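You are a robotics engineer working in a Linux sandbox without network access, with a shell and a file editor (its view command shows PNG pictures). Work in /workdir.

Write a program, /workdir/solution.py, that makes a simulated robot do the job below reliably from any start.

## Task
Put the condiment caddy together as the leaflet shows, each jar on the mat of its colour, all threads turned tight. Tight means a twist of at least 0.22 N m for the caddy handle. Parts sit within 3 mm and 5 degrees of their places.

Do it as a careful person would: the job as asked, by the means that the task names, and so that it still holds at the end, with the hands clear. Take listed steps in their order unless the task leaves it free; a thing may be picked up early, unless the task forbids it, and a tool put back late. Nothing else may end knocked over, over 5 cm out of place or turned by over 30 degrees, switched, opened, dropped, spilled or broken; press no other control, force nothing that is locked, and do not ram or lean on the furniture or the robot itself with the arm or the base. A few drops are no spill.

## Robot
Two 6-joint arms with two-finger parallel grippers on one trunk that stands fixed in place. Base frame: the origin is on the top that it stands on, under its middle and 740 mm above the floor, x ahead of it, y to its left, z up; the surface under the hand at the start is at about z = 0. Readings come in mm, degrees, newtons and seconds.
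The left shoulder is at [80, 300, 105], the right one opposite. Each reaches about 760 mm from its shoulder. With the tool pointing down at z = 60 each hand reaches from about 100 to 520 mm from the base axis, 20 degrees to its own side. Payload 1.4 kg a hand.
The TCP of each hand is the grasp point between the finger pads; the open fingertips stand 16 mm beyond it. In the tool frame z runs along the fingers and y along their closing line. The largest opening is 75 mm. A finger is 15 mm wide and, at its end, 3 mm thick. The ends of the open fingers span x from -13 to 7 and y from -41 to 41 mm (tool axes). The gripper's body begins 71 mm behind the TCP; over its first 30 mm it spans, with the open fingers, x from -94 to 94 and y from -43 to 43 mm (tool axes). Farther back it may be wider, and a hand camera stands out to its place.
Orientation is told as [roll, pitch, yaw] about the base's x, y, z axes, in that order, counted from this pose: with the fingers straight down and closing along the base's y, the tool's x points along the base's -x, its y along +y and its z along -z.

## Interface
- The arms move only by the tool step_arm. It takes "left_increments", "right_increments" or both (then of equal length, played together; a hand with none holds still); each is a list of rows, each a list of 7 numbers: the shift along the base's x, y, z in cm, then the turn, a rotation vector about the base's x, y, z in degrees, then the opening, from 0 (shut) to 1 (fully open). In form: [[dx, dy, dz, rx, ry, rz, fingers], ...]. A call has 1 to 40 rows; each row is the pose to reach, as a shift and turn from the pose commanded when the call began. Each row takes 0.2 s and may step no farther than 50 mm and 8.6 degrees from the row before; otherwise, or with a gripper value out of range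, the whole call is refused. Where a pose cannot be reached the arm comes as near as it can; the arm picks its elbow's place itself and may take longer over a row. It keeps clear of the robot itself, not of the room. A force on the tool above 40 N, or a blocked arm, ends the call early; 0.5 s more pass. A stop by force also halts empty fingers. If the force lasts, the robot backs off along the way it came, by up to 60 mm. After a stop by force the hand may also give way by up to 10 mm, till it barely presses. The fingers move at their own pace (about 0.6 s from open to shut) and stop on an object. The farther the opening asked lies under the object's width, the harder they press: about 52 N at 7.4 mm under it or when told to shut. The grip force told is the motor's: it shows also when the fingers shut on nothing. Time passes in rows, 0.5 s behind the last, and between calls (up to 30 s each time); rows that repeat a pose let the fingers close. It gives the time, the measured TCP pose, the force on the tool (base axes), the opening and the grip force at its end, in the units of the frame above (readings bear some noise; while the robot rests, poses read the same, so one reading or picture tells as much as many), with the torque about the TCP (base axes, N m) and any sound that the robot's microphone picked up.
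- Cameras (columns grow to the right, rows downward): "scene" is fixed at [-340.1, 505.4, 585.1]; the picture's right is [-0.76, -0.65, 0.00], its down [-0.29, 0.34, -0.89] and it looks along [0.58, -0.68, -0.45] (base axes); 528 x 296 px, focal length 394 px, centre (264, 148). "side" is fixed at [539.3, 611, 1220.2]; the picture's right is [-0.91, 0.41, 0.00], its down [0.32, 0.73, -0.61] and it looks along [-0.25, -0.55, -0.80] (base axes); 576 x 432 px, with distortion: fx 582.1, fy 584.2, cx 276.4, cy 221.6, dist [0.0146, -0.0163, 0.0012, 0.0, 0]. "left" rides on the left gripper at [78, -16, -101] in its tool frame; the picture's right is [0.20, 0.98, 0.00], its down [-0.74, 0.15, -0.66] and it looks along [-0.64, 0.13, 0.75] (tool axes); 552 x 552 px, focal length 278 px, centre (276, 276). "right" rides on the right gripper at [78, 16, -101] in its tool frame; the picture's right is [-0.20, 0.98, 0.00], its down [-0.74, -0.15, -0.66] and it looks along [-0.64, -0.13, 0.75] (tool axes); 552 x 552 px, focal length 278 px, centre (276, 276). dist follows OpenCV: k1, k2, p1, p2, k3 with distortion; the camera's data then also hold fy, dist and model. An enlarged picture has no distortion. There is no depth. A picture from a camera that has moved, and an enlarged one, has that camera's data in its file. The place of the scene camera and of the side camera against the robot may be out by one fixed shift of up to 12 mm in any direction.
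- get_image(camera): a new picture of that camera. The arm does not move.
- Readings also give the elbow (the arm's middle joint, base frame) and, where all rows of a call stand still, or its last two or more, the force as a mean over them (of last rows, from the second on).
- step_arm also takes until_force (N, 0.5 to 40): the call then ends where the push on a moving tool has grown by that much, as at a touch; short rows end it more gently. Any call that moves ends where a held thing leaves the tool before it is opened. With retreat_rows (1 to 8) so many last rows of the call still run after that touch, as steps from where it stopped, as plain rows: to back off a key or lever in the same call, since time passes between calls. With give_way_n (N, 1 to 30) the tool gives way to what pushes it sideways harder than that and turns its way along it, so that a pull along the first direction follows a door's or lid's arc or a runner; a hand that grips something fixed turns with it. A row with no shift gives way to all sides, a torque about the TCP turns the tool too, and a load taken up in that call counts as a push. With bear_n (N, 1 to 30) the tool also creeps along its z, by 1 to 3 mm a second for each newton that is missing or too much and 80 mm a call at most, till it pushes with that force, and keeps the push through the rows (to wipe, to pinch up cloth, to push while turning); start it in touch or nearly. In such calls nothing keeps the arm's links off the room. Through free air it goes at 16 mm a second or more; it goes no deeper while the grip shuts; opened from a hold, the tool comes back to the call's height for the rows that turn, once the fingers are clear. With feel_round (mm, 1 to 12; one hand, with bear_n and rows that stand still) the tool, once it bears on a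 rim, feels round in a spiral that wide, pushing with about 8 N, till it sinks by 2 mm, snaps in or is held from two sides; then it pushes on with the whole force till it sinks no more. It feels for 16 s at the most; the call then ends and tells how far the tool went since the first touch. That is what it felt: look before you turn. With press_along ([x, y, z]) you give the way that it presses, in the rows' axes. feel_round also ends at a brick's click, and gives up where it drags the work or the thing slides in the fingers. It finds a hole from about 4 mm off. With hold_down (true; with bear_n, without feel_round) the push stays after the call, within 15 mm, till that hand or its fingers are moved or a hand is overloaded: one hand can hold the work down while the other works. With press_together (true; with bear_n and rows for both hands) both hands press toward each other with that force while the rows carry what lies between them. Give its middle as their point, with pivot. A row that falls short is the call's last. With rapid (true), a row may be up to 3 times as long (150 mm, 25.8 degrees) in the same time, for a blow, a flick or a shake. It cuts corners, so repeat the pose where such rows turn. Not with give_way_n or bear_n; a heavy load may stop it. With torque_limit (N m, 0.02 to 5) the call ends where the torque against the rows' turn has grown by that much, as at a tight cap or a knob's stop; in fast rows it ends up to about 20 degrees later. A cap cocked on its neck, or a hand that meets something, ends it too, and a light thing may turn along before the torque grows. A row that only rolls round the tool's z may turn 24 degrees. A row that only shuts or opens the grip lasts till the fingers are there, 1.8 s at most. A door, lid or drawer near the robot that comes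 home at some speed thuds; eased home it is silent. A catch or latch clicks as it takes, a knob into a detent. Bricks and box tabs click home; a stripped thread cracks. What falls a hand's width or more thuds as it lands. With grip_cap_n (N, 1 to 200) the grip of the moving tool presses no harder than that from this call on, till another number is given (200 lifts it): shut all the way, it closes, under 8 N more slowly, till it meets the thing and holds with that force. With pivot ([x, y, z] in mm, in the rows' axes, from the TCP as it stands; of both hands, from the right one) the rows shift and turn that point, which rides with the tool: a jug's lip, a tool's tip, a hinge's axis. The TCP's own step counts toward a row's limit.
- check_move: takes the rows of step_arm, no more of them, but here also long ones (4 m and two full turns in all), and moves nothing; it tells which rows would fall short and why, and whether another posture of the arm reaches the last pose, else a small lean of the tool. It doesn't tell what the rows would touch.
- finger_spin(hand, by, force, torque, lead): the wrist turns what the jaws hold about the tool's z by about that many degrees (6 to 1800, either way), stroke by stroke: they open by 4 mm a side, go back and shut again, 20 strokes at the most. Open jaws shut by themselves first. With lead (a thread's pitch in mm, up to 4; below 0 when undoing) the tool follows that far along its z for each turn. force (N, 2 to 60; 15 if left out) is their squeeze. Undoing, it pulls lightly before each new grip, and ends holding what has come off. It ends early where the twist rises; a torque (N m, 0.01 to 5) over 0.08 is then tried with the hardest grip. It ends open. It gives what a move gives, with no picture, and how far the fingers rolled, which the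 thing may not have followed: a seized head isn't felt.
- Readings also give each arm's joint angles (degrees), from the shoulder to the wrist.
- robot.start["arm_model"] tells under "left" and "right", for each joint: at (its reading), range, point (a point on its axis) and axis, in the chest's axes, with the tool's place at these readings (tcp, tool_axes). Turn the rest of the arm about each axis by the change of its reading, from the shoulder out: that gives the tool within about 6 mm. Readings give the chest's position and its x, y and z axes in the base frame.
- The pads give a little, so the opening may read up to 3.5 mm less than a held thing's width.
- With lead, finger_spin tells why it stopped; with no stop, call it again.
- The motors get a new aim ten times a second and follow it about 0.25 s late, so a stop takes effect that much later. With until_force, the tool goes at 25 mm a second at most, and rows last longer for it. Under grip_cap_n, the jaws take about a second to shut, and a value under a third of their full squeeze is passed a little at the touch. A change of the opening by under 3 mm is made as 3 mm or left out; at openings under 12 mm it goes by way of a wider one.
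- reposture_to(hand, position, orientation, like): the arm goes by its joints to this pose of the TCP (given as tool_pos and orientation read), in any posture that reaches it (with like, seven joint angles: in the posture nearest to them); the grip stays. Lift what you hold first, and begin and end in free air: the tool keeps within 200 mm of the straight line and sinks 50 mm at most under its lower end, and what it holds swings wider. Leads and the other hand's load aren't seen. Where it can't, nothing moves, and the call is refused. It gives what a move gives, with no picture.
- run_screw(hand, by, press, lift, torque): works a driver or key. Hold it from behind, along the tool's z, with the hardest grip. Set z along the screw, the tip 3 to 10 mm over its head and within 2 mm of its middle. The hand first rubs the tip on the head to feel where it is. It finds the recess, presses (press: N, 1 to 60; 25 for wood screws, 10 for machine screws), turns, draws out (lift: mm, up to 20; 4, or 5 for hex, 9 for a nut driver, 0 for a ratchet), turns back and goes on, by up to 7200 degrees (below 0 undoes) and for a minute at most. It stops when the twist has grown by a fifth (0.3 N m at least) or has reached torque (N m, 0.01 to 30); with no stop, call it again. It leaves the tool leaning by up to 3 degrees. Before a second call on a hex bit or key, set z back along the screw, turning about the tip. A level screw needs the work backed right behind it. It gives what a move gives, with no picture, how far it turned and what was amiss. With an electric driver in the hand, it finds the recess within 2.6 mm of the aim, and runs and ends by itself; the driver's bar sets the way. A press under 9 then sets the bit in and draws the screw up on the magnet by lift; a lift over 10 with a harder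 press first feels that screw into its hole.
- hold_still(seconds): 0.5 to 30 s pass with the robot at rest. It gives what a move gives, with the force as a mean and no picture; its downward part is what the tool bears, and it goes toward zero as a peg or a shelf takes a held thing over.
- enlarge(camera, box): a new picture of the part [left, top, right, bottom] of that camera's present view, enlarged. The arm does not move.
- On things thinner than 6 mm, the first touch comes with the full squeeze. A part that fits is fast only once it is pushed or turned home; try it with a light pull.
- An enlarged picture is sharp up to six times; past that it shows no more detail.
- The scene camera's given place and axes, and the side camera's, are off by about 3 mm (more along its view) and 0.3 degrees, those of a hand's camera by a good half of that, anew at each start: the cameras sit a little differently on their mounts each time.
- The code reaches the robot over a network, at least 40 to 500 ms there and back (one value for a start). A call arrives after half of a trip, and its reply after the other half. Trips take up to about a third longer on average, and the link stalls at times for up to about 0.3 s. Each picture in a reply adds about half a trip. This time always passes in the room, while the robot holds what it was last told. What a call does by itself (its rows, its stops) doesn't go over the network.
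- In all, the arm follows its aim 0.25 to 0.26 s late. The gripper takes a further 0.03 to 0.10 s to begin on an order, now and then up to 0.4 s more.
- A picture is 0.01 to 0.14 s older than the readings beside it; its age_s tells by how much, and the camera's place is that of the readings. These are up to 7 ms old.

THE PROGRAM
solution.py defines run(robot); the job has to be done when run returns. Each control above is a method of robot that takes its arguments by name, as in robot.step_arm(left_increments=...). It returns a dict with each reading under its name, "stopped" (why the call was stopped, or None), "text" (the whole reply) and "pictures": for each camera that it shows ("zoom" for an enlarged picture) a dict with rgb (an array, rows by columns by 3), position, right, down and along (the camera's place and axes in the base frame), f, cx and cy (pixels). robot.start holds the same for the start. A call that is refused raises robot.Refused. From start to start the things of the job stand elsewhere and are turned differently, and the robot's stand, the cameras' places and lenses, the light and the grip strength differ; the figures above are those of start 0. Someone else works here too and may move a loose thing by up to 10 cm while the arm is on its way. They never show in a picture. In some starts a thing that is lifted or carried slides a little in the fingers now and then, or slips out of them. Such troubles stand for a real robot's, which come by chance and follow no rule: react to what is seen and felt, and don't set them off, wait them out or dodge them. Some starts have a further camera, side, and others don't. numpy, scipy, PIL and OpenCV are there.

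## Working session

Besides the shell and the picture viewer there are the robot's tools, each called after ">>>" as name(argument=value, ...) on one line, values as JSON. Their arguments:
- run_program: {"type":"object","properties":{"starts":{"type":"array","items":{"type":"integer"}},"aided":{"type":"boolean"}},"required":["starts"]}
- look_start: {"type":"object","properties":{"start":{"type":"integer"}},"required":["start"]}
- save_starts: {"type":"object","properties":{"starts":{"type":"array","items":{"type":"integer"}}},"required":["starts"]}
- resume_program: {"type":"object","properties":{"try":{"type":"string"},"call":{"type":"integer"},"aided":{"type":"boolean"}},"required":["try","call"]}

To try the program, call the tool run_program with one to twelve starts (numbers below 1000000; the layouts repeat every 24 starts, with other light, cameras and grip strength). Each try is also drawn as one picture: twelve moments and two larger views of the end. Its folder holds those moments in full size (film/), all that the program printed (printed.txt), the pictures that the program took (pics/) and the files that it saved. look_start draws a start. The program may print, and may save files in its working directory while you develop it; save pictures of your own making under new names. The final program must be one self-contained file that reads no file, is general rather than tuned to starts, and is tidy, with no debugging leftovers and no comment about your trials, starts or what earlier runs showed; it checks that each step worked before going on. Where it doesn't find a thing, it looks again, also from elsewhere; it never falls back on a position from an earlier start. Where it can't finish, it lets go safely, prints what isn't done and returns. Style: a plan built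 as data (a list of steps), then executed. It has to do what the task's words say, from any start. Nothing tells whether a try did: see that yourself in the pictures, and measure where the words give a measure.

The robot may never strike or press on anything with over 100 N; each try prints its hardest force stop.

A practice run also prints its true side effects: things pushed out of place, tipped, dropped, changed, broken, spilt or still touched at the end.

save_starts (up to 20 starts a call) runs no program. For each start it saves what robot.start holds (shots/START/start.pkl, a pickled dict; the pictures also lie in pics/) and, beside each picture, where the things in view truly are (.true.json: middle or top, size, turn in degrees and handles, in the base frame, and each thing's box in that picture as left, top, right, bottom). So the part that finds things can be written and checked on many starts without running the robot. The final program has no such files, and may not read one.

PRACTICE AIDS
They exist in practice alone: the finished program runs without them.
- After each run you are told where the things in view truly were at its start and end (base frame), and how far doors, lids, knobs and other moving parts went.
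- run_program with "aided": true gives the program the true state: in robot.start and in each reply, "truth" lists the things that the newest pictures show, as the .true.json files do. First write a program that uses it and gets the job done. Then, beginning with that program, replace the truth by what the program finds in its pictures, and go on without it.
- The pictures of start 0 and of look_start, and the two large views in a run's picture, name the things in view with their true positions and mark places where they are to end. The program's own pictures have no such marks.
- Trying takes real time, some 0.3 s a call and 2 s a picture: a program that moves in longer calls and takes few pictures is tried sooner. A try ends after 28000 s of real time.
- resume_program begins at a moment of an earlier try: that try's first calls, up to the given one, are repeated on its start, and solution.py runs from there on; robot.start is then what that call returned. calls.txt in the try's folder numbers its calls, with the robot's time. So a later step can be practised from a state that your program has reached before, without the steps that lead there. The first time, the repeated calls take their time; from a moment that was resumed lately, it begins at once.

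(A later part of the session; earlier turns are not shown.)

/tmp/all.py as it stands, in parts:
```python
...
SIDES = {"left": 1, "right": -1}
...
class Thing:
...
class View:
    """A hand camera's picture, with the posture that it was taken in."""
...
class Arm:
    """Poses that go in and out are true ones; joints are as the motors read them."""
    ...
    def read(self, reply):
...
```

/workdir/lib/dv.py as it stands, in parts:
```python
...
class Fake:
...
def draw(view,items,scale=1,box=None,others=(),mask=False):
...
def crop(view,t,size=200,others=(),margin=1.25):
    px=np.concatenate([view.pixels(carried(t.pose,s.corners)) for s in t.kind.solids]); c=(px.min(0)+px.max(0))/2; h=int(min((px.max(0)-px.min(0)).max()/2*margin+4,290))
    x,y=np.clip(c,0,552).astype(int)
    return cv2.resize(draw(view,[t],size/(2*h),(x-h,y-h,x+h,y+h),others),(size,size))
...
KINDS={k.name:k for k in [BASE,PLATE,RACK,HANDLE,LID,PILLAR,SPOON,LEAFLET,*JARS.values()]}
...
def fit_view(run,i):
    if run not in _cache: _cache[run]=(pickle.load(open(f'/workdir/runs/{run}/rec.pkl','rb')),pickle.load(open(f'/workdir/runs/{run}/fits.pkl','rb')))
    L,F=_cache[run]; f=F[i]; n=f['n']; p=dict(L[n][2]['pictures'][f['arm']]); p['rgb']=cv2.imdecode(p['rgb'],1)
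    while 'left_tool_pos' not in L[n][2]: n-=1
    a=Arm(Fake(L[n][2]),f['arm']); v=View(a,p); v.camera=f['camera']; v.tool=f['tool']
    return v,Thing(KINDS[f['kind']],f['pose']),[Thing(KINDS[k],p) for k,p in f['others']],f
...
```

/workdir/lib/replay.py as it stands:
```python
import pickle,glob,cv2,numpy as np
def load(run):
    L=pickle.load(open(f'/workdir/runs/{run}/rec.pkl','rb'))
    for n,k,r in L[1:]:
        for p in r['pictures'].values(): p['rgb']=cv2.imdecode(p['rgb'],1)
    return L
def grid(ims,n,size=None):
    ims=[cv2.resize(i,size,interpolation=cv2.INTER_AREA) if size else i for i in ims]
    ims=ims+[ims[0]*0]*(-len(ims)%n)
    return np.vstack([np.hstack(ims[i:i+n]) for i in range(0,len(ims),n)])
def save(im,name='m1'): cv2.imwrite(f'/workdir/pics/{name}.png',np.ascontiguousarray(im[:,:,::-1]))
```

```bash
cd /workdir && cat src/e_survey.py src/f_planning.py
```

```text
# ---------------------------------------------------------------- calibration

def base_in(view, guess=None):
    """The base as a single picture shows it, or None.  Without a guess the whole picture is searched."""
    if guess is None:
        likeness, guess = sightings([view], BASE, BASE_TOP, [], 1)[0]
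        if likeness < 0.42:
            return None
    frame = guess @ shift(0, 0, BASE_TOP)
    result = fit([view], Thing(BASE, guess), spread=ANYHOW, reaches=(12, 8, 5, 3, 2), frame=frame)
    shown = view.outline(Thing(BASE, result.pose)).share
    return result if result.quality > 0.6 and shown > 0.35 else None


def calibrate(arms, records):
    """Choose the arms' errors so that all pictures put the base in one place, and return that place.

    A record is a view, the base's top as its camera sees it, and the weights of that measurement.
    """
    count = len(ERROR_MEAN)

    def errors_of(arm, values):
        return ERROR_MEAN + ERROR_SPREAD * values[count * arms.index(arm):][:count]

    def misses(values):
        top = inverse(standing(*values[-3:-1], BASE_TOP, values[-1]))
        seen = [weights @ as_six(top @ view.camera_with(errors_of(view.arm, values)) @ relative)
                for view, relative, weights in records]
        at_home = [step_between(forward(arm.side, HOME), true_tool(arm.side, errors_of(arm, values), HOME))[:3] / 4
                   for arm in arms]
        return np.r_[values[:-3], np.ravel(at_home), np.ravel([six / (1 + six @ six / 30) ** 0.25 for six in seen])]

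    first = records[0][0].camera @ records[0][1]
    start = np.r_[np.ravel([(arm.errors - ERROR_MEAN) / ERROR_SPREAD for arm in arms]), first[:2, 3], heading(first[:, 0])]
    values = least_squares(misses, start, method="lm", ftol=1e-5).x
    for arm in arms:
        arm.errors = errors_of(arm, values)
    return standing(*values[-3:-1], 0, values[-1])


def base_record(view, result):
    scatter = np.linalg.inv(result.information) / 9 + np.diag([0.4, 0.4, 0.4, 0.1, 0.1, 0.1]) ** 2
    return (view, inverse(view.camera) @ result.pose @ shift(0, 0, BASE_TOP),
            np.linalg.inv(np.linalg.cholesky(scatter)))


# ---------------------------------------------------------------- finding the parts

def best_views(views, thing, others, count):
    """The pictures that show a thing best."""
    corners = carried(thing.pose, np.concatenate([solid.corners[::5] for solid in thing.kind.solids]))
    worth = [view.shows(corners).mean() ** 2 / np.linalg.norm(view.local(corners.mean(0))) for view in views]
    ranked = [views[k] for k in np.argsort(worth)[::-1][:count + 2] if worth[k] > 0]
    return [view for view in ranked if len(view.outline(thing, others).points) >= 12][:count]


def in_hole(thing):
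    return thing.kind is SPOON and lean(thing.pose) < 45


def leeway(thing):
    """By about how much a thing at rest may differ from the pose that it is thought to have."""
    return np.array([2, 2, 0.5, 2, 2, 0.3]) if in_hole(thing) else ON_TABLE


def overlapping(thing, others):
    """Whether a thing would stand where another one is."""
    def inside(a, b):
        points = np.concatenate([(solid.corners * 0.8 + solid.middle * 0.2)[::3] for solid in a.kind.solids]
                                + [[solid.middle for solid in a.kind.solids]])
        points = carried(inverse(b.pose) @ a.pose, points)
        return any(solid.distance(points).min() < -0.5 for solid in b.kind.solids)
    return any(inside(thing, other) or inside(other, thing) for other in others
               if not (in_hole(thing) and other.kind is RACK))


def candidates(views, kind, known, count):
    """Where the pictures may show a kind of thing, best first, each place with a mark from 0 to 1."""
    guesses = [guess for level in kind.rests for guess in sightings(views, kind, level, known, count + 3)]
    guesses += [(0.8, rack.pose @ hole) for rack in known if rack.kind is RACK and kind is SPOON for hole in RACK_HOLES]
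    found = []
    for likeness, pose in guesses:
        thing = Thing(kind, pose)
        chosen = best_views(views, thing, known, 4) if likeness > 0.3 and not overlapping(thing, known) else []
        if chosen:
            reaches = (40, 20, 10, 5, 3) if kind is LEAFLET else (6, 4, 3, 2)
            thing.pose = fit(chosen, thing, known, leeway(thing), reaches).pose
            marks = [fit([view], thing, known, np.minimum(leeway(thing), 2), (3, 2)).quality for view in chosen]
            found.append((likeness * sum(marks) / (len(marks) + 0.3) / 0.6, thing))
    return sorted(found, key=lambda pair: -pair[0])


# ---------------------------------------------------------------- keeping clear

FAR = 30.0
TIGHT = 1.0
ABOVE_PARTS = 85.0


@functools.lru_cache(None)
def skin(solid):
    """Points spread over a piece's surface."""
    spacing = 5 if solid.radius < 30 else 10
    points = [solid.corners]
    for a, b, c in solid.corners[ConvexHull(solid.corners).simplices]:
        count = int(max(np.linalg.norm([b - a, c - a, c - b], axis=1)) / spacing * 1.5) + 1
        shares = np.array([(i, j) for i in range(count + 1) for j in range(count + 1 - i)]) / count
        points.append(a + shares @ [b - a, c - a])
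    points = np.concatenate(points)
    return points[np.unique((points / spacing).round(), axis=0, return_index=True)[1]]


@functools.lru_cache(None)
def skin_of(solids):
    return np.concatenate([skin(solid) for solid in solids if not solid.flat])


def links(arm, q):
    """The shoulder, the elbow and the two wrist joints."""
    angles = np.radians([90, q[1], q[1] + q[2] - ELBOW_ZERO, q[1] + q[2] + q[3]])
    steps = np.c_[np.sin(angles), 0 * angles, np.cos(angles)] * [[SHOULDER_OUT], [UPPER_ARM], [FOREARM], [WRIST]]
    return carried(shift(arm_root(arm.side)) @ turn(Z, q[0]), np.cumsum(steps, axis=0))


class Space:
    """The room that an arm has among the things and the other arm, if that is given."""

    def __init__(self, arm, other, things):
        pieces = [piece for thing in (*things, Thing(TRUNK, np.eye(4))) for piece in thing.pieces() if not piece[1].flat]
        if other:
            joints = links(other, other.q)
            pieces += [(np.eye(4), capsule(a, b, 45)) for a, b in zip(joints, joints[1:])]
            pieces += [(other.tool, solid) for solid in hand_solids(FULL_OPENING, other.side)]
        self.arm = arm
        self.pieces = [(inverse(pose), solid) for pose, solid in pieces]
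        self.middles = np.array([carried(pose, solid.middle) for pose, solid in pieces])
        self.radii = np.array([solid.radius for _, solid in pieces])

    def distance(self, points, limit=FAR):
        """How near the points come to anything but the table; the limit at most."""
        middle = (points.min(0) + points.max(0)) / 2
        reach = np.linalg.norm(points - middle, axis=1).max()
        for k in np.flatnonzero(np.linalg.norm(self.middles - middle, axis=1) < self.radii + reach + limit):
            into, solid = self.pieces[k]
            local = carried(into, points)
            near = np.all(np.abs(local - solid.middle) < solid.half + max(limit, 0), axis=1)
            if near.any():
                limit = min(limit, solid.distance(local[near]).min())
        return limit

    def clearance(self, q, opening, load=None, hold=None):
        """The narrowest gap that the arm leaves in a posture, and the height of its lowest point."""
        tool = self.arm.tool_at(q)
        solids = hand_solids(round(opening), self.arm.side)
        fingers, body = carried(tool, skin_of(solids[:-3])), carried(tool, skin_of(solids[-3:]))
        joints = links(self.arm, q)
        bones = np.concatenate([np.linspace(a, b, 8)[3:] for a, b in zip(joints, joints[1:])])
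        gap = min(self.distance(fingers), self.distance(body, FAR + 3) - 3, self.distance(bones, FAR + 38) - 38)
        lowest = min(fingers[:, 2].min(), body[:, 2].min() - 3)
        if load:
            points = carried(tool @ hold, skin_of(tuple(load.solids)))
            gap, lowest = min(gap, self.distance(points)), min(lowest, points[:, 2].min())
        return gap, lowest


# ---------------------------------------------------------------- ways through the air

def polar(arm, T):
    """A tool pose as its bearing and distance from the arm's foot, its height, its yaw from that bearing, tilt and roll."""
    offset = T[:3, 3] - arm_root(arm.side)
    yaw, roll = heading(T[:3, 1]) - 90, math.degrees(math.asin(T[2, 1]))
    ahead, _, up = T[:3, 2] @ (turn(Z, yaw) @ turn(X, roll))[:3, :3]
    return np.array([heading(offset), math.hypot(*offset[:2]), T[2, 3], wrapped(yaw - heading(offset)),
                     heading((-up, ahead)), roll])


def from_polar(arm, bearing, distance, height, yaw, tilt, roll=0.0):
    x, y, _ = arm_root(arm.side) + distance * turn(Z, bearing)[:3, 0]
    return standing(x, y, height, bearing + yaw) @ turn(X, roll) @ turn(Y, -tilt) @ FINGERS_DOWN


def ways(arm, goal, drawn_in, most_lean):
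    """Lists of postures that lead to a goal posture: up, across (drawn in to a distance, if given) and down again."""
    @functools.lru_cache(None)
    def posture(*place):
        return arm.solve_leaning(from_polar(arm, *place), most_lean)

    def lifted(place, height):
        while height > place[2] and posture(*place[:2], height, *place[3:]) is None:
            height -= 10
        return *place[:2], max(height, place[2]), *place[3:]

    ends = [tuple(polar(arm, T)) for T in (arm.tool, arm.tool_at(goal))]
    tried = set()
    for height in (0, 130, 170, 210, 250, 290):
        vias = [lifted((end[0], drawn_in, 0, 0, end[4], 0), max(height, 130)) for end in ends] if drawn_in else []
        corners = (ends[0], lifted(ends[0], height), *vias, lifted(ends[1], height), ends[1])
        if corners not in tried:
            tried.add(corners)
            places = [place for a, b in zip(corners, corners[1:])
                      for place in np.linspace(a, b, math.ceil(np.abs(np.subtract(b, a) / [5, 25, 20, 10, 10, 10]).max()) + 1)[1:]]
            postures = [posture(*place) for place in places[:-1]]
            if all(q is not None for q in postures):
                yield postures + [goal]


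def route(space, goal):
    """The way to a posture that is shortest for the room that it leaves."""
    arm = space.arm
    load = arm.load and arm.load.kind
    gap_at = functools.partial(space.clearance, opening=max(arm.opening, arm.width), load=load, hold=arm.hold)
    at_ends = min(gap_at(arm.q)[0], gap_at(goal)[0])
    best, best_cost, best_gap = None, math.inf, -math.inf
    for drawn_in in (None, 330, 240, 170):
        if best_gap > min(15.0, at_ends - 1):
            break
        for postures in ways(arm, goal, drawn_in, 10 if load in JARS.values() else 30):
            cost, narrowest = 0.0, FAR
            for before, q in zip([arm.q] + postures, postures):
                gap, lowest = gap_at(q)
                move = step_between(forward(arm.side, before), forward(arm.side, q))
                exposed = np.linalg.norm(move[:2]) + np.linalg.norm(move[3:]) * 2
                risk = 150 / max(gap, 1) - 150 / FAR + 0.06 * max(ABOVE_PARTS - lowest, 0)
                cost += abs(move[2]) * (0.6 + 0.1 * risk) + exposed * (1 + risk)
                narrowest = min(narrowest, gap)
                if gap < min(4.0, at_ends - 0.5) or lowest < TIGHT or np.abs(q - before).max() > 45 or cost > best_cost:
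                    break
            else:
                best, best_cost, best_gap = postures, cost, narrowest
    if best is None:
        raise Trouble(f"the {arm.name} arm finds no clear way")
    return best


# ---------------------------------------------------------------- choosing a grasp

SPARE_OPENING = 13.0
TAKE_RISE = 28.0


@dataclass
class Seat:
    """A place for a thing, given on a support (None: on the table).  Going in, it passes rims at these heights."""
    support: Thing
    local: np.ndarray
    rims: tuple = (0,)
    spin: int = ROUND

    @property
    def pose(self):
        return self.support.pose @ self.local if self.support else self.local

    def turned(self):
        return [replace(self, local=self.local @ T) for T in turned(360, self.spin)]


@dataclass
class Carry:
    """An arm's way to bring a thing, which lies at `take`, to a seat.  `hold` is its pose in the tool's frame."""
    cost: float
    arm: Arm = None
    thing: Thing = None
    hold: np.ndarray = None
    take: np.ndarray = None
    seat: Seat = None


def gripping(height, yaw, tilt):
    """How the tool grips an upright thing at the origin, with its fingertips down at a height."""
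    tool = tool_pose(height * Z, yaw, tilt) @ shift(0, 0, -8)
    return raised(tool, height - carried(tool, [(7, 0, 16), (-5, 0, 16)])[:, 2].min())


def grasps(thing, tilts):
    """The ways to hold a thing, each with the poses that the thing can be said to have."""
    kind, pose = thing.kind, thing.pose
    if lean(pose) < 45:
        for tilt, yaw in itertools.product(tilts, (90, 270) if kind is SPOON else range(0, kind.spin, ROUND)):
            yield inverse(gripping(kind.grip, yaw, tilt)), [pose @ T for T in turned(360, kind.spin)]
        return
    for pose in [pose] + [pose @ shift(0, 0, 44) @ turn(X, 180)] * (kind is PILLAR):
        point = carried(pose, (kind.grip + 12) * Z)
        for roll in (0,) if kind is SPOON else (0, 12, -12, 22, -22):
            dip = ((kind.width + SPARE_OPENING) / 2 + 3) * math.sin(math.radians(abs(roll)))
            depth = min(point[2] - 2 - dip, 13)
            for tilt, yaw in itertools.product(range(-35, 56, 5), (0, 180)) if depth > 2.5 else []:
                tool = shift(point) @ gripping(-depth, heading(pose[:3, 2]) + yaw, tilt)
                tool = shift(point) @ turn(pose[:3, 2], roll) @ shift(-point) @ tool
                yield inverse(tool) @ pose, [pose]


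def awkwardness(space, tool, rise):
    """The cost of coming down on a tool pose from `rise` higher, obstacles aside, and the postures that it takes."""
    arm = space.arm
    postures = []
    for solve, height in ((arm.solve, 0), (arm.solve, rise), (arm.solve_leaning, rise + 30)):
        postures.append(solve(raised(tool, height)))
        if postures[-1] is None:
            return math.inf, []
    yaw, tilt, roll = np.abs(polar(arm, tool)[3:])
    margin = min(map(slack, postures[:2]))
    failed = sum(np.linalg.norm(step_between(tool, each)) < 25 for each in arm.failures)
    stretch = max(60 - postures[0][2], 0) / 8
    return yaw / 60 + (tilt / 25) ** 2 + roll / 12 + stretch + max(5 - margin, 0) + 3 * failed, postures


def best_stance(space, tools, opening, rise, bound=math.inf):
    """The cost and the number of the easiest of some tool poses; the cost is infinite if none stays under a bound."""
    best = (math.inf, 0)
    for (cost, postures), number in sorted(zip((awkwardness(space, tool, rise) for tool in tools), itertools.count()),
                                           key=lambda entry: entry[0][0]):
        if cost >= bound:
            break
        gaps, heights = zip(*(space.clearance(q, opening) for q in postures))
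        if min(gaps + heights) >= TIGHT and cost + 20 / min(gaps) - 20 / FAR < bound:
            bound = cost + 20 / min(gaps) - 20 / FAR
            best = (bound, number)
    return best


def best_seating(space, kind, hold, seat, bound=math.inf):
    """The cost of putting a held thing on a seat, and that seat turned the easiest way."""
    seats = seat.turned()
    cost, number = best_stance(space, [each.pose @ inverse(hold) for each in seats], kind.width + SPARE_OPENING,
                               seat.rims[0] + 8, bound)
    return cost, seats[number]


def best_carry(space, thing, seat, tilts, bound=math.inf):
    """An arm's easiest way to bring a thing to a seat; its cost is infinite if none stays under a bound."""
    best = Carry(math.inf)
    for hold, poses in grasps(thing, tilts):
        cost, number = best_stance(space, [pose @ inverse(hold) for pose in poses], thing.kind.width + SPARE_OPENING,
                                   TAKE_RISE, bound)
        if cost < bound:
            more, turned_seat = best_seating(space, thing.kind, hold, seat, bound - cost)
            if cost + more < bound:
                bound = cost + more
                best = Carry(bound, space.arm, thing, hold, poses[number], turned_seat)
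    return best
```

```bash
cd /workdir && cat src/g_bench.py src/h_job.py
```

```text
# ---------------------------------------------------------------- knowing where everything is

SURVEY = [(-65, 1), (-30, 1), (5, 1), (40, 1), (75, 1), (60, -1), (25, -1), (-10, -1), (-45, -1), (-75, -1)]
ALL_ROUND = [(150, 0, 15), (135, 60, 10), (125, 105, 0), (170, 0, 40), (135, -60, 10), (125, -105, 0)]
CLOSE = [(150, 35, 15), (150, -35, 15)]
WIDE = [(200, 55, 20), (220, 0, 20), (200, -55, 20)]
STOCK = {LEAFLET: 1, PLATE: 1, RACK: 1, SPOON: 4, HANDLE: 1, LID: 4, **dict.fromkeys(JARS.values(), 1), PILLAR: 4}
POSSIBLE, SEEN, CERTAIN = 0.25, 0.35, 0.65
IN_HAND = np.array([0.8, 0.6, 3, 0.7, 3, 3])


def parked(arm):
    return np.array([70.0 * arm.side, 0, 75, 84, 0, 0])


class Bench:
    """The two arms and the things on the table.  `caddy` lists the base and the parts that are on it."""

    def __init__(self, robot):
        self.arms = [Arm(robot, name) for name in SIDES]
        self.things = []
        self.caddy = []

    def other(self, arm):
        return self.arms[1 - self.arms.index(arm)]

    def others(self, thing):
        return [each for each in self.things if each is not thing]

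    def loose(self):
        held = [arm.load for arm in self.arms]
        return [thing for thing in self.things if thing not in self.caddy + held and thing.kind is not LEAFLET]

    def missing(self, kind):
        return STOCK[kind] - sum(thing.kind is kind for thing in self.things)

    def go(self, arm, posture):
        if posture is None:
            raise Trouble(f"the {arm.name} arm cannot reach its goal")
        arm.sweep(route(Space(arm, self.other(arm), self.others(arm.load)), posture), 30 if arm.load else 45)

    def park(self, arm):
        if np.abs(arm.q - parked(arm)).max() > 3:
            self.go(arm, parked(arm))

    # ------------------------------------------------------------ taking pictures

    def survey(self, shift_by=0):
        """Pictures of the whole table from high above it."""
        views = []
        for arm in self.arms:
            self.park(self.other(arm))
            arm.opening = 0
            postures = [np.array([swing + shift_by, 5, 75, 84, 25 * way, -100.0 * way]) * [arm.side, 1, 1, 1, arm.side, arm.side]
                        for swing, way in SURVEY]
            self.go(arm, postures[0])
            views.append(arm.look())
            for posture in postures[1:]:
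                arm.sweep([posture], 45)
                views.append(arm.look())
        return views

    def glances(self, place, stances, arm=None):
        """Pictures of a place from above it, or from as near as the hand comes, at some heights, yaws and tilts."""
        arm = arm or self.arms[int(place[1, 3] < 0)]
        self.park(self.other(arm))
        arm.opening = 0
        space = Space(arm, self.other(arm), self.things)
        bearing, distance = polar(arm, place)[:2]
        views = []
        for stance in stances:
            for nearer in (0, 40, -40, 80, -80, 120, 160, 200, 240, 280):
                posture = arm.solve_leaning(from_polar(arm, bearing, distance - nearer, *stance), 10)
                if posture is not None and space.clearance(posture, 0)[0] > 20:
                    self.go(arm, posture)
                    views.append(arm.look())
                    break
        return views

    # ------------------------------------------------------------ finding things

    def get_bearings(self):
        """Find the base, calibrate both arms on it and take stock."""
        for arm in self.arms:
            arm.opening = 0
            arm.rise(120)
            arm.sweep([parked(arm)])
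        views, records = [], []
        for shift_by in (0, 12, -12):
            views = self.survey(shift_by)
            records += [base_record(view, found) for view in views for found in [base_in(view)] if found]
            if len(records) >= 2:
                break
        else:
            raise Trouble("the base is nowhere to be seen")
        base = Thing(BASE, calibrate(self.arms, records))
        self.things, self.caddy = [base], [base]
        self.take_stock(views, [LEAFLET, PLATE, RACK, SPOON])
        for arm in self.arms[::-1]:
            close = self.glances(base.pose, ALL_ROUND, arm)
            records += [base_record(view, found) for view in close for found in [base_in(view, base.pose)] if found]
            views += close
        base.pose = calibrate(self.arms, records)
        self.take_stock(views)

    def shown(self, views, thing):
        """How well the pictures show a thing near its pose, which they correct; None if it is out of their sight."""
        others = self.others(thing)
        chosen = best_views(views, thing, others, 3)
        if not chosen:
            return None
        result = fit(chosen, thing, others, leeway(thing))
        quality = max(fit([view], Thing(thing.kind, result.pose), others, np.minimum(leeway(thing), 2), (3, 2)).quality
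                      for view in chosen)
        if quality > SEEN:
            thing.pose = result.pose
        return quality

    def take_stock(self, views, kinds=STOCK):
        """Forget the things that have gone from their places, and look for those that are missing."""
        for view in views:
            view.camera = view.camera_with(view.arm.errors)
        for thing in self.loose():
            quality = self.shown(views, thing)
            if quality is not None and quality < POSSIBLE:
                self.things.remove(thing)
        for kind in filter(self.missing, kinds):
            for mark, thing in candidates(views, kind, self.things, self.missing(kind)):
                if self.missing(kind) and mark > POSSIBLE and not overlapping(thing, self.things):
                    self.things.append(thing)
                    if mark < CERTAIN and kind is not LEAFLET and not self.confirmed(thing):
                        self.things.remove(thing)

    def confirmed(self, thing):
        return (self.shown(self.glances(thing.pose, CLOSE), thing) or 0) > SEEN + 0.1

    def search(self, place, shift_by):
        """Look round a place for what has moved, and over the whole table if something is still missing."""
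        self.take_stock(self.glances(place, WIDE))
        if any(map(self.missing, STOCK)):
            self.take_stock(self.survey(shift_by))

    # ------------------------------------------------------------ keeping track of them

    def refresh(self, view, thing, span=10):
        """Correct a thing's pose by a picture."""
        ticks = np.arange(-span, span + 1)
        result = refit(view, thing, self.others(thing), leeway(thing), shift(thing.pose[:3, 3]), [ticks, ticks, *[[0]] * 4])
        if result.quality < SEEN:
            raise Trouble(f"the {thing.kind.name} is not where it was")
        thing.pose = result.pose

    def refresh_support(self, view, support):
        """Correct the pose of the caddy or the rack, with all that stands in it."""
        if support in self.caddy:
            group = self.caddy
            guide = next((thing for thing in group if thing.kind is PLATE), support)
        else:
            group = [support, *filter(in_hole, self.loose())]
            guide = support
        before = guide.pose
        self.refresh(view, guide)
        for thing in group:
            if thing is not guide:
                thing.pose = guide.pose @ inverse(before) @ thing.pose

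    def refresh_hold(self, view, spread=IN_HAND):
        """See whether the thing in the hand has slid or swung."""
        arm = view.arm
        tool = arm.tool
        frame = standing(*tool[:3, 3], heading(tool[:3, 1]) - 90)
        slides = np.arange(-15, 6) if spread[2] > 1 else [0]
        spans = [(-3, 0, 3), [0], slides, [0], np.arange(-15, 15.1, 1.5), [0]]
        result = refit(view, arm.load, self.others(arm.load), spread, frame, spans)
        if result.quality > POSSIBLE:
            arm.hold, arm.load.pose = inverse(tool) @ result.pose, result.pose


# ---------------------------------------------------------------- the work

ANY_TILT = (0, 10, 20, 30, 40)
EASY, DETOUR = 7.0, 3.0
PRESS, SHORT = 3.0, 3.5
TRIES = 8
WOBBLES = [(0, 0, 0), (-2.5, 0, 1.5), (2.5, 0, -1.5), (0, 2.5, 0), (0, -2.5, 0), (-5, 0, 3), (5, 0, -3)]


@dataclass
class Step:
    """Put a part on its seat on the base.  Going in, it passes rims at these heights above the seat."""
    text: str
    kind: Kind
    seat: np.ndarray
    rims: tuple
    tilts: tuple = ANY_TILT
    then: object = None


class Job(Bench):

    # ------------------------------------------------------------ choosing

    def easiest(self, things, seat, tilts, bound=math.inf, stand_in=None):
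        """The easiest way to bring one of some things to a seat."""
        best = Carry(math.inf)
        for thing, arm in itertools.product(things, self.arms):
            space = Space(arm, None, self.others(stand_in or thing))
            carry = best_carry(space, thing, seat, tilts, min(bound, best.cost))
            best = carry if carry.cost < best.cost else best
        return best

    def clearings(self, thing, radius, near):
        """Free places on the table, the handiest first."""
        space = Space(self.arms[0], None, self.others(thing))
        rated, chosen = [], []
        for place in itertools.product(range(150, 421, 30), range(-360, 361, 30)):
            room = space.distance(np.array([(*place, 5.0), (*place, 60)]), radius + 90) - radius
            if room > 20:
                rated.append((math.dist(place, near) + 6000 / room, place))
        for _, place in sorted(rated):
            if len(chosen) < 8 and all(math.dist(place, each) > 80 for each in chosen):
                chosen.append(place)
        return chosen

    def spots(self, thing, near):
        """Free seats where a thing can stand for a while."""
        if thing.kind is not SPOON:
            return [Seat(None, shift(x, y, 0)) for x, y in self.clearings(thing, 135 if thing.kind is PLATE else 25, near)]
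        others = self.others(thing)
        seats = [Seat(rack, hole, (RACK_TOP - hole[2, 3],)) for rack in others if rack.kind is RACK for hole in RACK_HOLES]
        return [seat for seat in seats if all(apart(seat.pose, other.pose) > 15 for other in filter(in_hole, others))]

    def rearranging(self, thing):
        """A carry that lays a thing down where there is room to stand it up."""
        best = Carry(math.inf)
        middle = carried(thing.pose, thing.kind.grip / 2 * Z)
        for (x, y), yaw in itertools.product(self.clearings(thing, 60, (300, middle[1] / 2))[:3], range(0, 360, 45)):
            laid = standing(x, y, 0, yaw) @ shift(-middle[0], -middle[1], 0) @ thing.pose
            carry = self.easiest([thing], Seat(None, laid), ANY_TILT, best.cost)
            best = carry if carry.arm else best
        return best

    def choose(self, step, seat):
        """The next carry for a step: to the seat itself, or to a spot from where that is easier."""
        things = [thing for thing in self.loose() if thing.kind is step.kind]
        if not things:
            raise Trouble(f"no {step.kind.name} is seen")
        best = self.easiest([thing for thing in things if lean(thing.pose) < 45 or step.tilts is ANY_TILT], seat, step.tilts)
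        bound = best.cost - DETOUR
        for thing in things if best.cost > EASY else []:
            for spot in self.spots(thing, (thing.pose[:2, 3] + seat.pose[:2, 3]) / 2):
                carry = self.easiest([thing], spot, ANY_TILT, bound)
                if carry.arm:
                    onward = self.easiest([Thing(step.kind, carry.seat.pose)], seat, step.tilts, bound - carry.cost, thing)
                    if onward.arm:
                        best, bound = carry, carry.cost + onward.cost
        for thing in things:
            if not best.arm and lean(thing.pose) > 45:
                best = self.rearranging(thing)
        if not best.arm:
            raise Trouble(f"no hand can bring a {step.kind.name} to its place")
        return best

    # ------------------------------------------------------------ handling

    def take(self, carry):
        arm, thing = carry.arm, carry.thing
        thing.pose = carry.take

        def grasp(height=0.0):
            return raised(thing.pose @ inverse(carry.hold), height)

        self.park(self.other(arm))
        arm.opening = thing.kind.width + SPARE_OPENING
        self.go(arm, arm.solve_leaning(grasp(TAKE_RISE + 30)))
        self.refresh(arm.look(), thing)
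        arm.glide([grasp(TAKE_RISE + 15), grasp(TAKE_RISE)])
        if arm.lower(grasp()) > SHORT + 1:
            raise Trouble(f"the fingers do not get round the {thing.kind.name}")
        self.refresh(arm.look(), thing, 4)
        arm.settle(grasp(), 1.5)
        self.close_on(arm, thing)
        arm.slide(raised(arm.tool, TAKE_RISE), 8)
        self.refresh_hold(arm.look())

    def close_on(self, arm, thing):
        arm.grip(0)
        if abs(arm.width + 1 - thing.kind.width) > 4:
            arm.grip(thing.kind.width + SPARE_OPENING)
            raise Trouble(f"the grip on the {thing.kind.name} failed")
        arm.load, arm.hold = thing, inverse(arm.tool) @ thing.pose
        arm.hold[1, 3] -= carried(arm.hold, (thing.kind.grip + 8) * Z)[1]

    def aim(self, arm, seat, spread=IN_HAND):
        view = arm.look()
        self.refresh_hold(view, spread)
        if seat.support:
            self.refresh_support(view, seat.support)
        if arm.width < arm.load.kind.width - 6:
            raise Trouble(f"the {arm.load.kind.name} has slipped out of the hand")

    def put(self, arm, seat):
        """Bring the thing in the hand down on a seat.  Where it lands on a rim, try again a little to the side."""
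        thing, wobble, wobbles = arm.load, (0, 0, 0), iter(WOBBLES)

        def goal(height):
            tool = raised(seat.pose @ inverse(arm.hold), height)
            aside = turn(Z, heading(tool[:3, 1]) - 90)[:3, :2] @ wobble[:2]
            return stepped(tool, np.r_[aside, 0, 0, wobble[2]])

        self.go(arm, arm.solve_leaning(goal(seat.rims[0] + 24)))
        for height in (8, 3):
            self.aim(arm, seat)
            arm.slide(goal(seat.rims[0] + height), 6)
        arm.settle(goal(seat.rims[0] + height), 1.0)
        for rim in seat.rims + (0,) * (seat.rims[-1] > 12):
            while arm.lower(goal(rim - 6 if rim > 12 else 0), PRESS) > SHORT:
                wobble = next(wobbles, None)
                if wobble is None:
                    raise Trouble(f"the {thing.kind.name} does not go in")
                arm.hold = inverse(arm.tool) @ raised(thing.pose, seat.pose[2, 3] + rim - thing.pose[2, 3])
                arm.slide(goal(rim + 8), 6)
                self.aim(arm, seat, IN_HAND * [5, 1, 0.1, 1, 1, 1])
                arm.slide(goal(rim + 3), 6)
                arm.settle(goal(rim + 3), 1.0)

    def let_go(self, arm, seat):
        thing, arm.load = arm.load, None
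        thing.pose = seat.pose
        arm.grip(thing.kind.width + SPARE_OPENING)
        arm.rise(60)

    # ------------------------------------------------------------ one step of the plan

    def attempt(self, step):
        """Carry a part to its seat or nearer to it.  Returns whether the step is done."""
        seat = Seat(self.caddy[0], step.seat, step.rims, ROUND if step.kind is SPOON else step.kind.spin)
        carry = self.choose(step, seat)
        arm, thing = carry.arm, carry.thing
        self.watched = thing.pose
        self.take(carry)
        self.put(arm, carry.seat)
        home = carry.seat.support is seat.support
        if home and step.then:
            step.then(self, arm, carry.seat)
        self.let_go(arm, carry.seat)
        view = arm.look()
        if home:
            self.caddy.append(thing)
            self.refresh_support(view, seat.support)
        self.refresh(view, thing, 4)
        return home

    def do(self, step):
        for number in range(TRIES):
            if self.attempt(step):
                return
        raise Trouble("it has been tried too often")


PLAN = [
    *[Step(f"pillar {n}", PILLAR, shift(x, y, BASE_TOP - 9), (9,)) for n, (x, y) in enumerate(SIDE_SOCKETS, 1)],
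    Step("ring plate", PLATE, shift(0, 0, PLATE_SEAT), (ROD_TOP - PLATE_SEAT, 9)),
    *[Step(f"{name} jar", JARS[name], shift(x, y, BASE_TOP), (33,)) for name, ((x, y), _) in MATS.items()],
    *[Step(f"lid on the {name} jar", LID, shift(x, y, BASE_TOP + 63.5), (6.5,)) for name, ((x, y), _) in MATS.items()],
    *[Step(f"spoon {n}", SPOON, shift(x, y, BASE_TOP - 9), (42, 9)) for n, (x, y) in enumerate(CORNER_SOCKETS, 1)],
    Step("handle", HANDLE, shift(0, 0, ROD_TOP - 3), (3,), (30,)),
]
```

```bash
cd /workdir && cat dev/rec.py dev/t1.py lib/dv.py lib/offplan.py; ls runs
```

```text
# ---- dev only
import pickle, time, traceback, os, sys
np.set_printoptions(precision=1, suppress=True, linewidth=170)
EV=[]; REC=[None]; JOB=[None]
def ev(*a, show=False):
    s=f'[{REC[0].n}] '+' '.join(str(x) for x in a); EV.append(s)
    if show: print(s)
KINDS={k.name:k for k in [BASE,PLATE,RACK,HANDLE,LID,PILLAR,SPOON,LEAFLET,*JARS.values()]}
class Rec:
    def __init__(s, robot, n=0):
        s.r=robot; s.start=robot.start; s.Refused=robot.Refused; s.log={n:('start',{},robot.start)}; s.n=n; s.fits=[]; REC[0]=s; s.truth=robot.start.get('truth'); s.snaps={}; s.t=0; s.spent=0
    def __getattr__(s,name):
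        def f(**k):
            s.n+=1; t=time.time()
            r=getattr(s.r,name)(**k); s.spent+=time.time()-t
            c=dict(r); c['pictures']={n:{**p,'rgb':cv2.imencode('.jpg',p['rgb'][:,:,::-1],[1,97,cv2.IMWRITE_JPEG_SAMPLING_FACTOR,cv2.IMWRITE_JPEG_SAMPLING_FACTOR_444])[1]} for n,p in r.get('pictures',{}).items()}
            s.truth=r.get('truth') or s.truth; s.t=r.get('t',s.t)
            s.log[s.n]=(name,k,c); s.last=r
            if r.get('stopped') or 'sound' in r['text'] or 'reach' in r['text']: ev('NOTE',r.get('stopped'),[l for l in r['text'].split('\n') if not l.startswith(('left','right','chest','t:'))],show=bool(r.get('stopped')) and len(k)==1)
            return r
        return f
    def dump(s):
        pickle.dump(s.log,open('rec.pkl','wb')); pickle.dump(s.fits,open('fits.pkl','wb')); pickle.dump(s.snaps,open('snaps.pkl','wb')); open('log.txt','w').write('\n'.join(EV)+'\n')
def snap(job,label):
    ix=lambda t: job.things.index(t) if t in job.things else None
    REC[0].snaps[REC[0].n]=pickle.dumps(dict(label=label,things=[(t.kind.name,t.pose) for t in job.things],caddy=[ix(t) for t in job.caddy],
        arms=[{**{k:v for k,v in a.__dict__.items() if k not in('robot','load')},'load':ix(a.load)} for a in job.arms]))
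    ev('SNAP',label,'t=%.0f'%REC[0].t)
def restore(robot,run,n):
    d=pickle.loads(pickle.load(open(f'/workdir/runs/{run}/snaps.pkl','rb'))[n]); start=robot.start
    robot=Rec(robot,n); robot.start=pickle.load(open('/workdir/shots/0/start.pkl','rb')); job=Job(robot); JOB[0]=job
    job.things=[Thing(KINDS[k],p) for k,p in d['things']]; job.caddy=[job.things[i] for i in d['caddy']]
    for a,s in zip(job.arms,d['arms']):
        a.__dict__.update(s); a.load=None if s['load'] is None else job.things[s['load']]
        if 'left_tool_pos' in start: a.read(start)
    return robot,job,d['label']
TN={'ring plate':'ring plate','pillar':'brass pillar','lid':'jar lid','spoon':'condiment spoon','base':'caddy base','red jar':'chilli flake jar','white jar':'sugar jar','brown jar':'fish sauce jar'}
def vs_truth(kind,pose):
    tr=[t for t in REC[0].truth or [] if t['name']==TN.get(kind.name)]
    if not tr: return ''
    c=carried(pose,np.concatenate([s.corners for s in kind.solids])); c=(c.min(0)+c.max(0))/2
    o=min(tr,key=lambda o:np.linalg.norm(c-o['centre'])); d=c-o['centre']
    return f"err {d} tilt {o['tilt']}"+(f" yaw {wrapped(heading(pose[:3,0])-o['yaw'],kind.spin):.0f}" if kind.spin!=ROUND else '') if np.linalg.norm(d)<40 else 'err ?'
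_vi=View.__init__
def _view(s,arm,p):
    _vi(s,arm,p); s.n=REC[0].n; s.width=arm.width
View.__init__=_view
_refit=refit; QUIET=[True]
def refit(v,thing,others,spread,fr,spans):
    r=_refit(v,thing,others,spread,fr,spans); held=thing is v.arm.load
    REC[0].fits.append(dict(n=v.n,arm=v.arm.name,camera=v.camera,kind=thing.kind.name,prior=thing.pose,pose=r.pose,q=r.quality,held=held,tool=v.arm.tool_at(v.q),others=[(o.kind.name,o.pose) for o in others]))
    ev(f'  fit#{len(REC[0].fits)-1}',thing.kind.name,'held' if held else '','q%.2f'%r.quality,'moved',as_six(inverse(fr)@r.pose@inverse(thing.pose)@fr),'at',r.pose[:3,3],vs_truth(thing.kind,r.pose))
    return r
_play=Arm.play
def _p(s,joints,openings=None,**o):
    r=_play(s,joints,openings,**o)
    if not QUIET[0] or r:
        ev('   ',s.name[0],len(joints),'rows',o or '','at',s.tool[:3,3],'miss',step_between(s.tool_at(joints[-1]),s.tool),'F',s.force,'T',s.torque*100,'w%.1f'%s.width,r or '')
    return r
Arm.play=_p
_choose=Job.choose
def _c(s,step,seat):
    c=_choose(s,step,seat); a=c.arm
    ev('CARRY',step.text,a.name[0],'%.1f'%c.cost,c.take[:2,3].round(),polar(a,c.take@inverse(c.hold))[[1,3,4,5]].round(),polar(a,c.seat.pose@inverse(c.hold))[[1,3,4,5]].round(),'' if c.seat.support is s.caddy[0] else f'spot {c.seat.pose[:2,3].round()}')
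    return c
Job.choose=_c
_conf=Bench.confirmed
def _cf(s,t):
    r=_conf(s,t); ev('confirm',t.kind.name,t.pose[:3,3],r); return r
Bench.confirmed=_cf
_ts=Bench.take_stock
def _t(s,views,*a):
    _ts(s,views,*a); ev('stock',len(views),'views; missing',[k.name for k in STOCK if s.missing(k)])
    if not a:
        for t in s.things: ev('   ',t.kind.name,t.pose[:3,3],round(heading(t.pose[:3,0])),round(lean(t.pose)),vs_truth(t.kind,t.pose))
Bench.take_stock=_t
_ti=Trouble.__init__
def _tr(s,*a):
    _ti(s,*a); ev('TROUBLE',*a)
Trouble.__init__=_tr
_do=Job.do
def _d(s,step):
    QUIET[0]=False; snap(s,step.text); return _do(s,step)
Job.do=_d
_put=Job.put
def _pt(s,arm,seat):
    _put(s,arm,seat); snap(s,'put')
Job.put=_pt
def guarded(robot,f):
    t=time.time(); c=time.process_time()
    try: f()
    except Exception: ev(traceback.format_exc()[-700:],show=True)
    ev('END real %.0f calls %.0f cpu %.0f sim %.0f'%(time.time()-t,robot.spent,time.process_time()-c,robot.t),show=True); robot.dump()
def run(robot):
    robot=Rec(robot); job=Job(robot)
    def f():
        job.get_bearings()
        for a in job.arms: ev(a.errors)
        for step in PLAN[:-1]: job.do(step)
        snap(job,'handle')
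    guarded(robot,f)
import sys,pickle,json,time; sys.path.insert(0,'/workdir/lib')
import glob
from replay import *
import types
S=types.ModuleType('S'); sys.modules['S']=S
exec(compile(''.join(open(f).read() for f in sorted(glob.glob('/workdir/src/*.py'))),'/tmp/all.py','exec'),S.__dict__)
open('/tmp/all.py','w').write(''.join(open(f).read() for f in sorted(glob.glob('/workdir/src/*.py'))))
globals().update({k:v for k,v in S.__dict__.items() if not k.startswith('__')})
np.set_printoptions(precision=1,suppress=True,linewidth=170)
class Fake:
    def __init__(s,start): s.start=start
def views_of(run):
    L=load(run); r=Fake(L[0][2]); arms={n:Arm(r,n) for n in SIDES}; V=[]
    for n,k,rep in L[1:]:
        if 'left_tool_pos' in rep:
            for a in arms.values(): a.read(rep)
        for c,p in rep['pictures'].items():
            if c in arms: V.append(View(arms[c],p))
    return arms,V,L
def draw(view,items,scale=1,box=None,others=(),mask=False):
    im=np.clip(view.rgb,0,255).astype(np.uint8)
    if mask: im=(im*(0.75+0.25*view.clear[...,None])).astype(np.uint8); im[...,2]=np.where(view.clear<1,np.minimum(im[...,2].astype(int)+40,255),im[...,2])
    x0,y0,x1,y1=box or (0,0,552,552)
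    im=cv2.resize(np.pad(im,((300,300),(300,300),(0,0)))[y0+300:y1+300,x0+300:x1+300],None,fx=scale,fy=scale,interpolation=cv2.INTER_CUBIC)
    for t in items:
        o=view.outline(t,[x for x in list(items)+list(others) if x is not t])
        for p in (view.pixels(carried(t.pose,o.points))-(x0,y0))*scale: cv2.circle(im,(int(p[0]),int(p[1])),1 if scale>2 else 0,(255,0,255) if scale>1 else (0,0,255),-1)
    return im
def crop(view,t,size=200,others=(),margin=1.25):
    px=np.concatenate([view.pixels(carried(t.pose,s.corners)) for s in t.kind.solids]); c=(px.min(0)+px.max(0))/2; h=int(min((px.max(0)-px.min(0)).max()/2*margin+4,290))
    x,y=np.clip(c,0,552).astype(int)
    return cv2.resize(draw(view,[t],size/(2*h),(x-h,y-h,x+h,y+h),others),(size,size))
def truth_of(st):
    out=[]
    for c in ('side','scene','left','right'):
        try: th=json.load(open(f'/workdir/shots/{st}/pics/000_{c}.true.json'))['things']
        except Exception: continue
        for t in th:
            if not any(t['centre']==o['centre'] for o in out): out.append(t)
    return out
def near_truth(tr,t):
    c=carried(t.pose,np.concatenate([s.corners for s in t.kind.solids])); c=(c.min(0)+c.max(0))/2
    o=min(tr,key=lambda o:np.hypot(*(c[:2]-o['centre'][:2]))); d=c[:2]-o['centre'][:2]
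    return f"{o['name'][:14]} {d}" if np.hypot(*d)<25 else f'? {c[:2]}'
def calibrated(run):
    arms,V,L=views_of(run); arms=list(arms.values())
    import os
    f=f'/tmp/cal_{run}.pkl'
    if not os.path.exists(f):
        recs=[base_record(v,r) for v in V for r in [base_in(v)] if r]
        B=calibrate(arms,recs); pickle.dump((B,[a.errors for a in arms]),open(f,'wb'))
    B,E=pickle.load(open(f,'rb'))
    for a,e in zip(arms,E): a.errors=e
    for v in V: v.camera=v.camera_with(v.arm.errors)
    return arms,V,Thing(BASE,B)
KINDS={k.name:k for k in [BASE,PLATE,RACK,HANDLE,LID,PILLAR,SPOON,LEAFLET,*JARS.values()]}
_cache={}
def fit_view(run,i):
    if run not in _cache: _cache[run]=(pickle.load(open(f'/workdir/runs/{run}/rec.pkl','rb')),pickle.load(open(f'/workdir/runs/{run}/fits.pkl','rb')))
    L,F=_cache[run]; f=F[i]; n=f['n']; p=dict(L[n][2]['pictures'][f['arm']]); p['rgb']=cv2.imdecode(p['rgb'],1)
    while 'left_tool_pos' not in L[n][2]: n-=1
    a=Arm(Fake(L[n][2]),f['arm']); v=View(a,p); v.camera=f['camera']; v.tool=f['tool']
    return v,Thing(KINDS[f['kind']],f['pose']),[Thing(KINDS[k],p) for k,p in f['others']],f
def show_fits(run,ids,size=330,cols=5,margin=1.3):
    ims=[]
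    for i in ids:
        v,t,o,f=fit_view(run,i); im=crop(v,t,size,o,margin); cv2.putText(im,f"{i} q{f['q']:.2f}",(3,14),0,.5,(0,255,255)); ims.append(im)
    save(grid(ims,cols))
import sys; sys.path.insert(0,'/workdir/lib')
from dv import *
def job_from(start,things):
    j=Job(Fake(start)); j.things=[Thing(KINDS[k],p) for k,p in things]; j.caddy=[j.things[0]]
    for a in j.arms: a.q=parked(a)
    return j
def dry(j,steps=None,routes=True):
    tot=time.time()
    for step in steps or PLAN:
        for n in range(4):
            seat=Seat(j.caddy[0],step.seat,step.rims,ROUND if step.kind is SPOON else step.kind.spin); t=time.time()
            try: c=j.choose(step,seat)
            except Trouble as e: print('  !!',step.text,e); break
            a=c.arm; tk=c.take@inverse(c.hold); pt=c.seat.pose@inverse(c.hold); t1=time.time()-t; t=time.time(); note=''
            if routes:
                try:
                    j.other(a).q=parked(j.other(a)); a.opening=a.width=c.thing.kind.width+13
                    q=a.solve_leaning(raised(tk,58)); route(Space(a,j.other(a),j.things),q); a.q=a.solve(raised(tk,28)); a.load=c.thing; a.hold=c.hold; a.opening=a.width=c.thing.kind.width
                    q=a.solve_leaning(raised(pt,c.seat.rims[0]+24)); route(Space(a,j.other(a),j.others(c.thing)),q)
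                except Trouble as e: note='!! '+str(e)
                a.load=None; q=a.solve_leaning(raised(pt,60)); a.q=q if q is not None else a.solve_leaning(raised(pt,38))
            home=c.seat.support is j.caddy[0]
            print('  ',step.text[:16].ljust(16),a.name[0],'%.1f'%c.cost,polar(a,tk)[[1,3,4]].round(),polar(a,pt)[[1,3,4]].round(),'' if home else f'spot {c.seat.pose[:2,3].round()}','%.1fs %.1fs'%(t1,time.time()-t),note,flush=True)
            c.thing.pose=c.seat.pose
            if home: j.caddy.append(c.thing); break
    print('  total %.0fs'%(time.time()-tot))
002_start1
003_start0
004_start0
005_start0
006_start1
006_start2
006_start4
006_start6
007_start0
008_start0
009_start7
010_start7
011_start0
011_start3
011_start7
011_start8
012_start0
013_start0
014_start0
014_start3
014_start8
```

```bash
cd /workdir && cat lib/replay.py && python3 - <<'E'
import re
s=open('lib/dv.py').read()
s=s.replace("p['rgb']=cv2.imdecode(p['rgb'],1)\n","p['rgb']=cv2.imdecode(p['rgb'],1)[:,:,::-1]\n")
s+='''
def views_new(run,upto=10**9):
    L=pickle.load(open(f'/workdir/runs/{run}/rec.pkl','rb')); r=Fake(L[min(L)][2]); arms={n:Arm(r,n) for n in SIDES}; V=[]
    sn=pickle.load(open(f'/workdir/runs/{run}/snaps.pkl','rb'))
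    if sn:
        for a,s in zip(arms.values(),pickle.loads(sn[min(sn)])['arms']): a.errors=s['errors']
    for n in sorted(L)[1:]:
        if n>upto: break
        rep=L[n][2]
        if 'left_tool_pos' in rep:
            for a in arms.values(): a.read(rep)
        for c,p in rep['pictures'].items():
            if c in arms: v=View(arms[c],{**p,'rgb':cv2.imdecode(p['rgb'],1)[:,:,::-1]}); v.n=n; v.tool=arms[c].tool; V.append(v)
    return arms,V,L
def snap_things(run,n=None):
    sn=pickle.load(open(f'/workdir/runs/{run}/snaps.pkl','rb')); d=pickle.loads(sn[n or min(sn)])
    return [Thing(KINDS[k],p) for k,p in d['things']]
'''
open('lib/dv.py','w').write(s)
E
tail -25 runs/014_start0/log.txt | cut -c1-220
cat > /tmp/a.py <<'E'
import sys; sys.path.insert(0,'/workdir/lib')
from dv import *
ims=[]
for i in (117,118):
    v,t,o,f=fit_view('014_start0',i); ims.append(cv2.resize(draw(v,[t],1,None,o),(700,700))); ims.append(crop(v,t,700,o))
save(grid(ims,2))
E
timeout 100 python3 /tmp/a.py
```

```text
import pickle,glob,cv2,numpy as np
def load(run):
    L=pickle.load(open(f'/workdir/runs/{run}/rec.pkl','rb'))
    for n,k,r in L[1:]:
        for p in r['pictures'].values(): p['rgb']=cv2.imdecode(p['rgb'],1)
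    return L
def grid(ims,n,size=None):
    ims=[cv2.resize(i,size,interpolation=cv2.INTER_AREA) if size else i for i in ims]
    ims=ims+[ims[0]*0]*(-len(ims)%n)
    return np.vstack([np.hstack(ims[i:i+n]) for i in range(0,len(ims),n)])
def save(im,name='m1'): cv2.imwrite(f'/workdir/pics/{name}.png',np.ascontiguousarray(im[:,:,::-1]))
[325]   fit#118 spoon  q0.77 moved [ 3.9  1.   0.  -0.2 -0.   0. ] at [ 409.  -420.3    7.7] err [ 6.4 -0.6 -0.9] tilt 0 yaw -0
[326]     r 2 rows  at [ 411.4 -419.7  119.7] miss [ 0.4  0.9  2.1 -0.  -0.3  0. ] F [-1.6  0.7  0.2] T [2. 0. 2.] w35.2 
[327]     r 2 rows  at [ 413.  -420.2  118.9] miss [ 1.6 -0.5 -0.7 -0.2 -0.4  0.1] F [0.5 0.4 0.5] T [2. 2. 3.] w0.0 
[328]     r 2 rows  at [ 412.9 -420.5  118.8] miss [-0.1 -0.3 -0.1  0.1  0.  -0.1] F [0.9 0.3 0.4] T [ 0.  2. -2.] w35.0 
[328] TROUBLE the grip on the spoon failed
[328] olution.py", line 1545, in f
    for step in PLAN[:-1]: job.do(step)
                           ~~~~~~^^^^^^
  File "solution.py", line 1529, in _d
    QUIET[0]=False; snap(s,step.text); return _do(s,step)
                                              ~~~^^^^^^^^
  File "solution.py", line 1432, in do
    if self.attempt(step):
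       ~~~~~~~~~~~~^^^^^^
  File "solution.py", line 1417, in attempt
    self.take(carry)
    ~~~~~~~~~^^^^^^^
  File "solution.py", line 1358, in take
    self.close_on(arm, thing)
    ~~~~~~~~~~~~~^^^^^^^^^^^^
  File "solution.py", line 1366, in close_on
    raise Trouble(f"the grip on the {thing.kind.name} failed")
<run_path>.Trouble: the grip on the spoon failed

[328] END real 542 calls 456 cpu 83 sim 563
```

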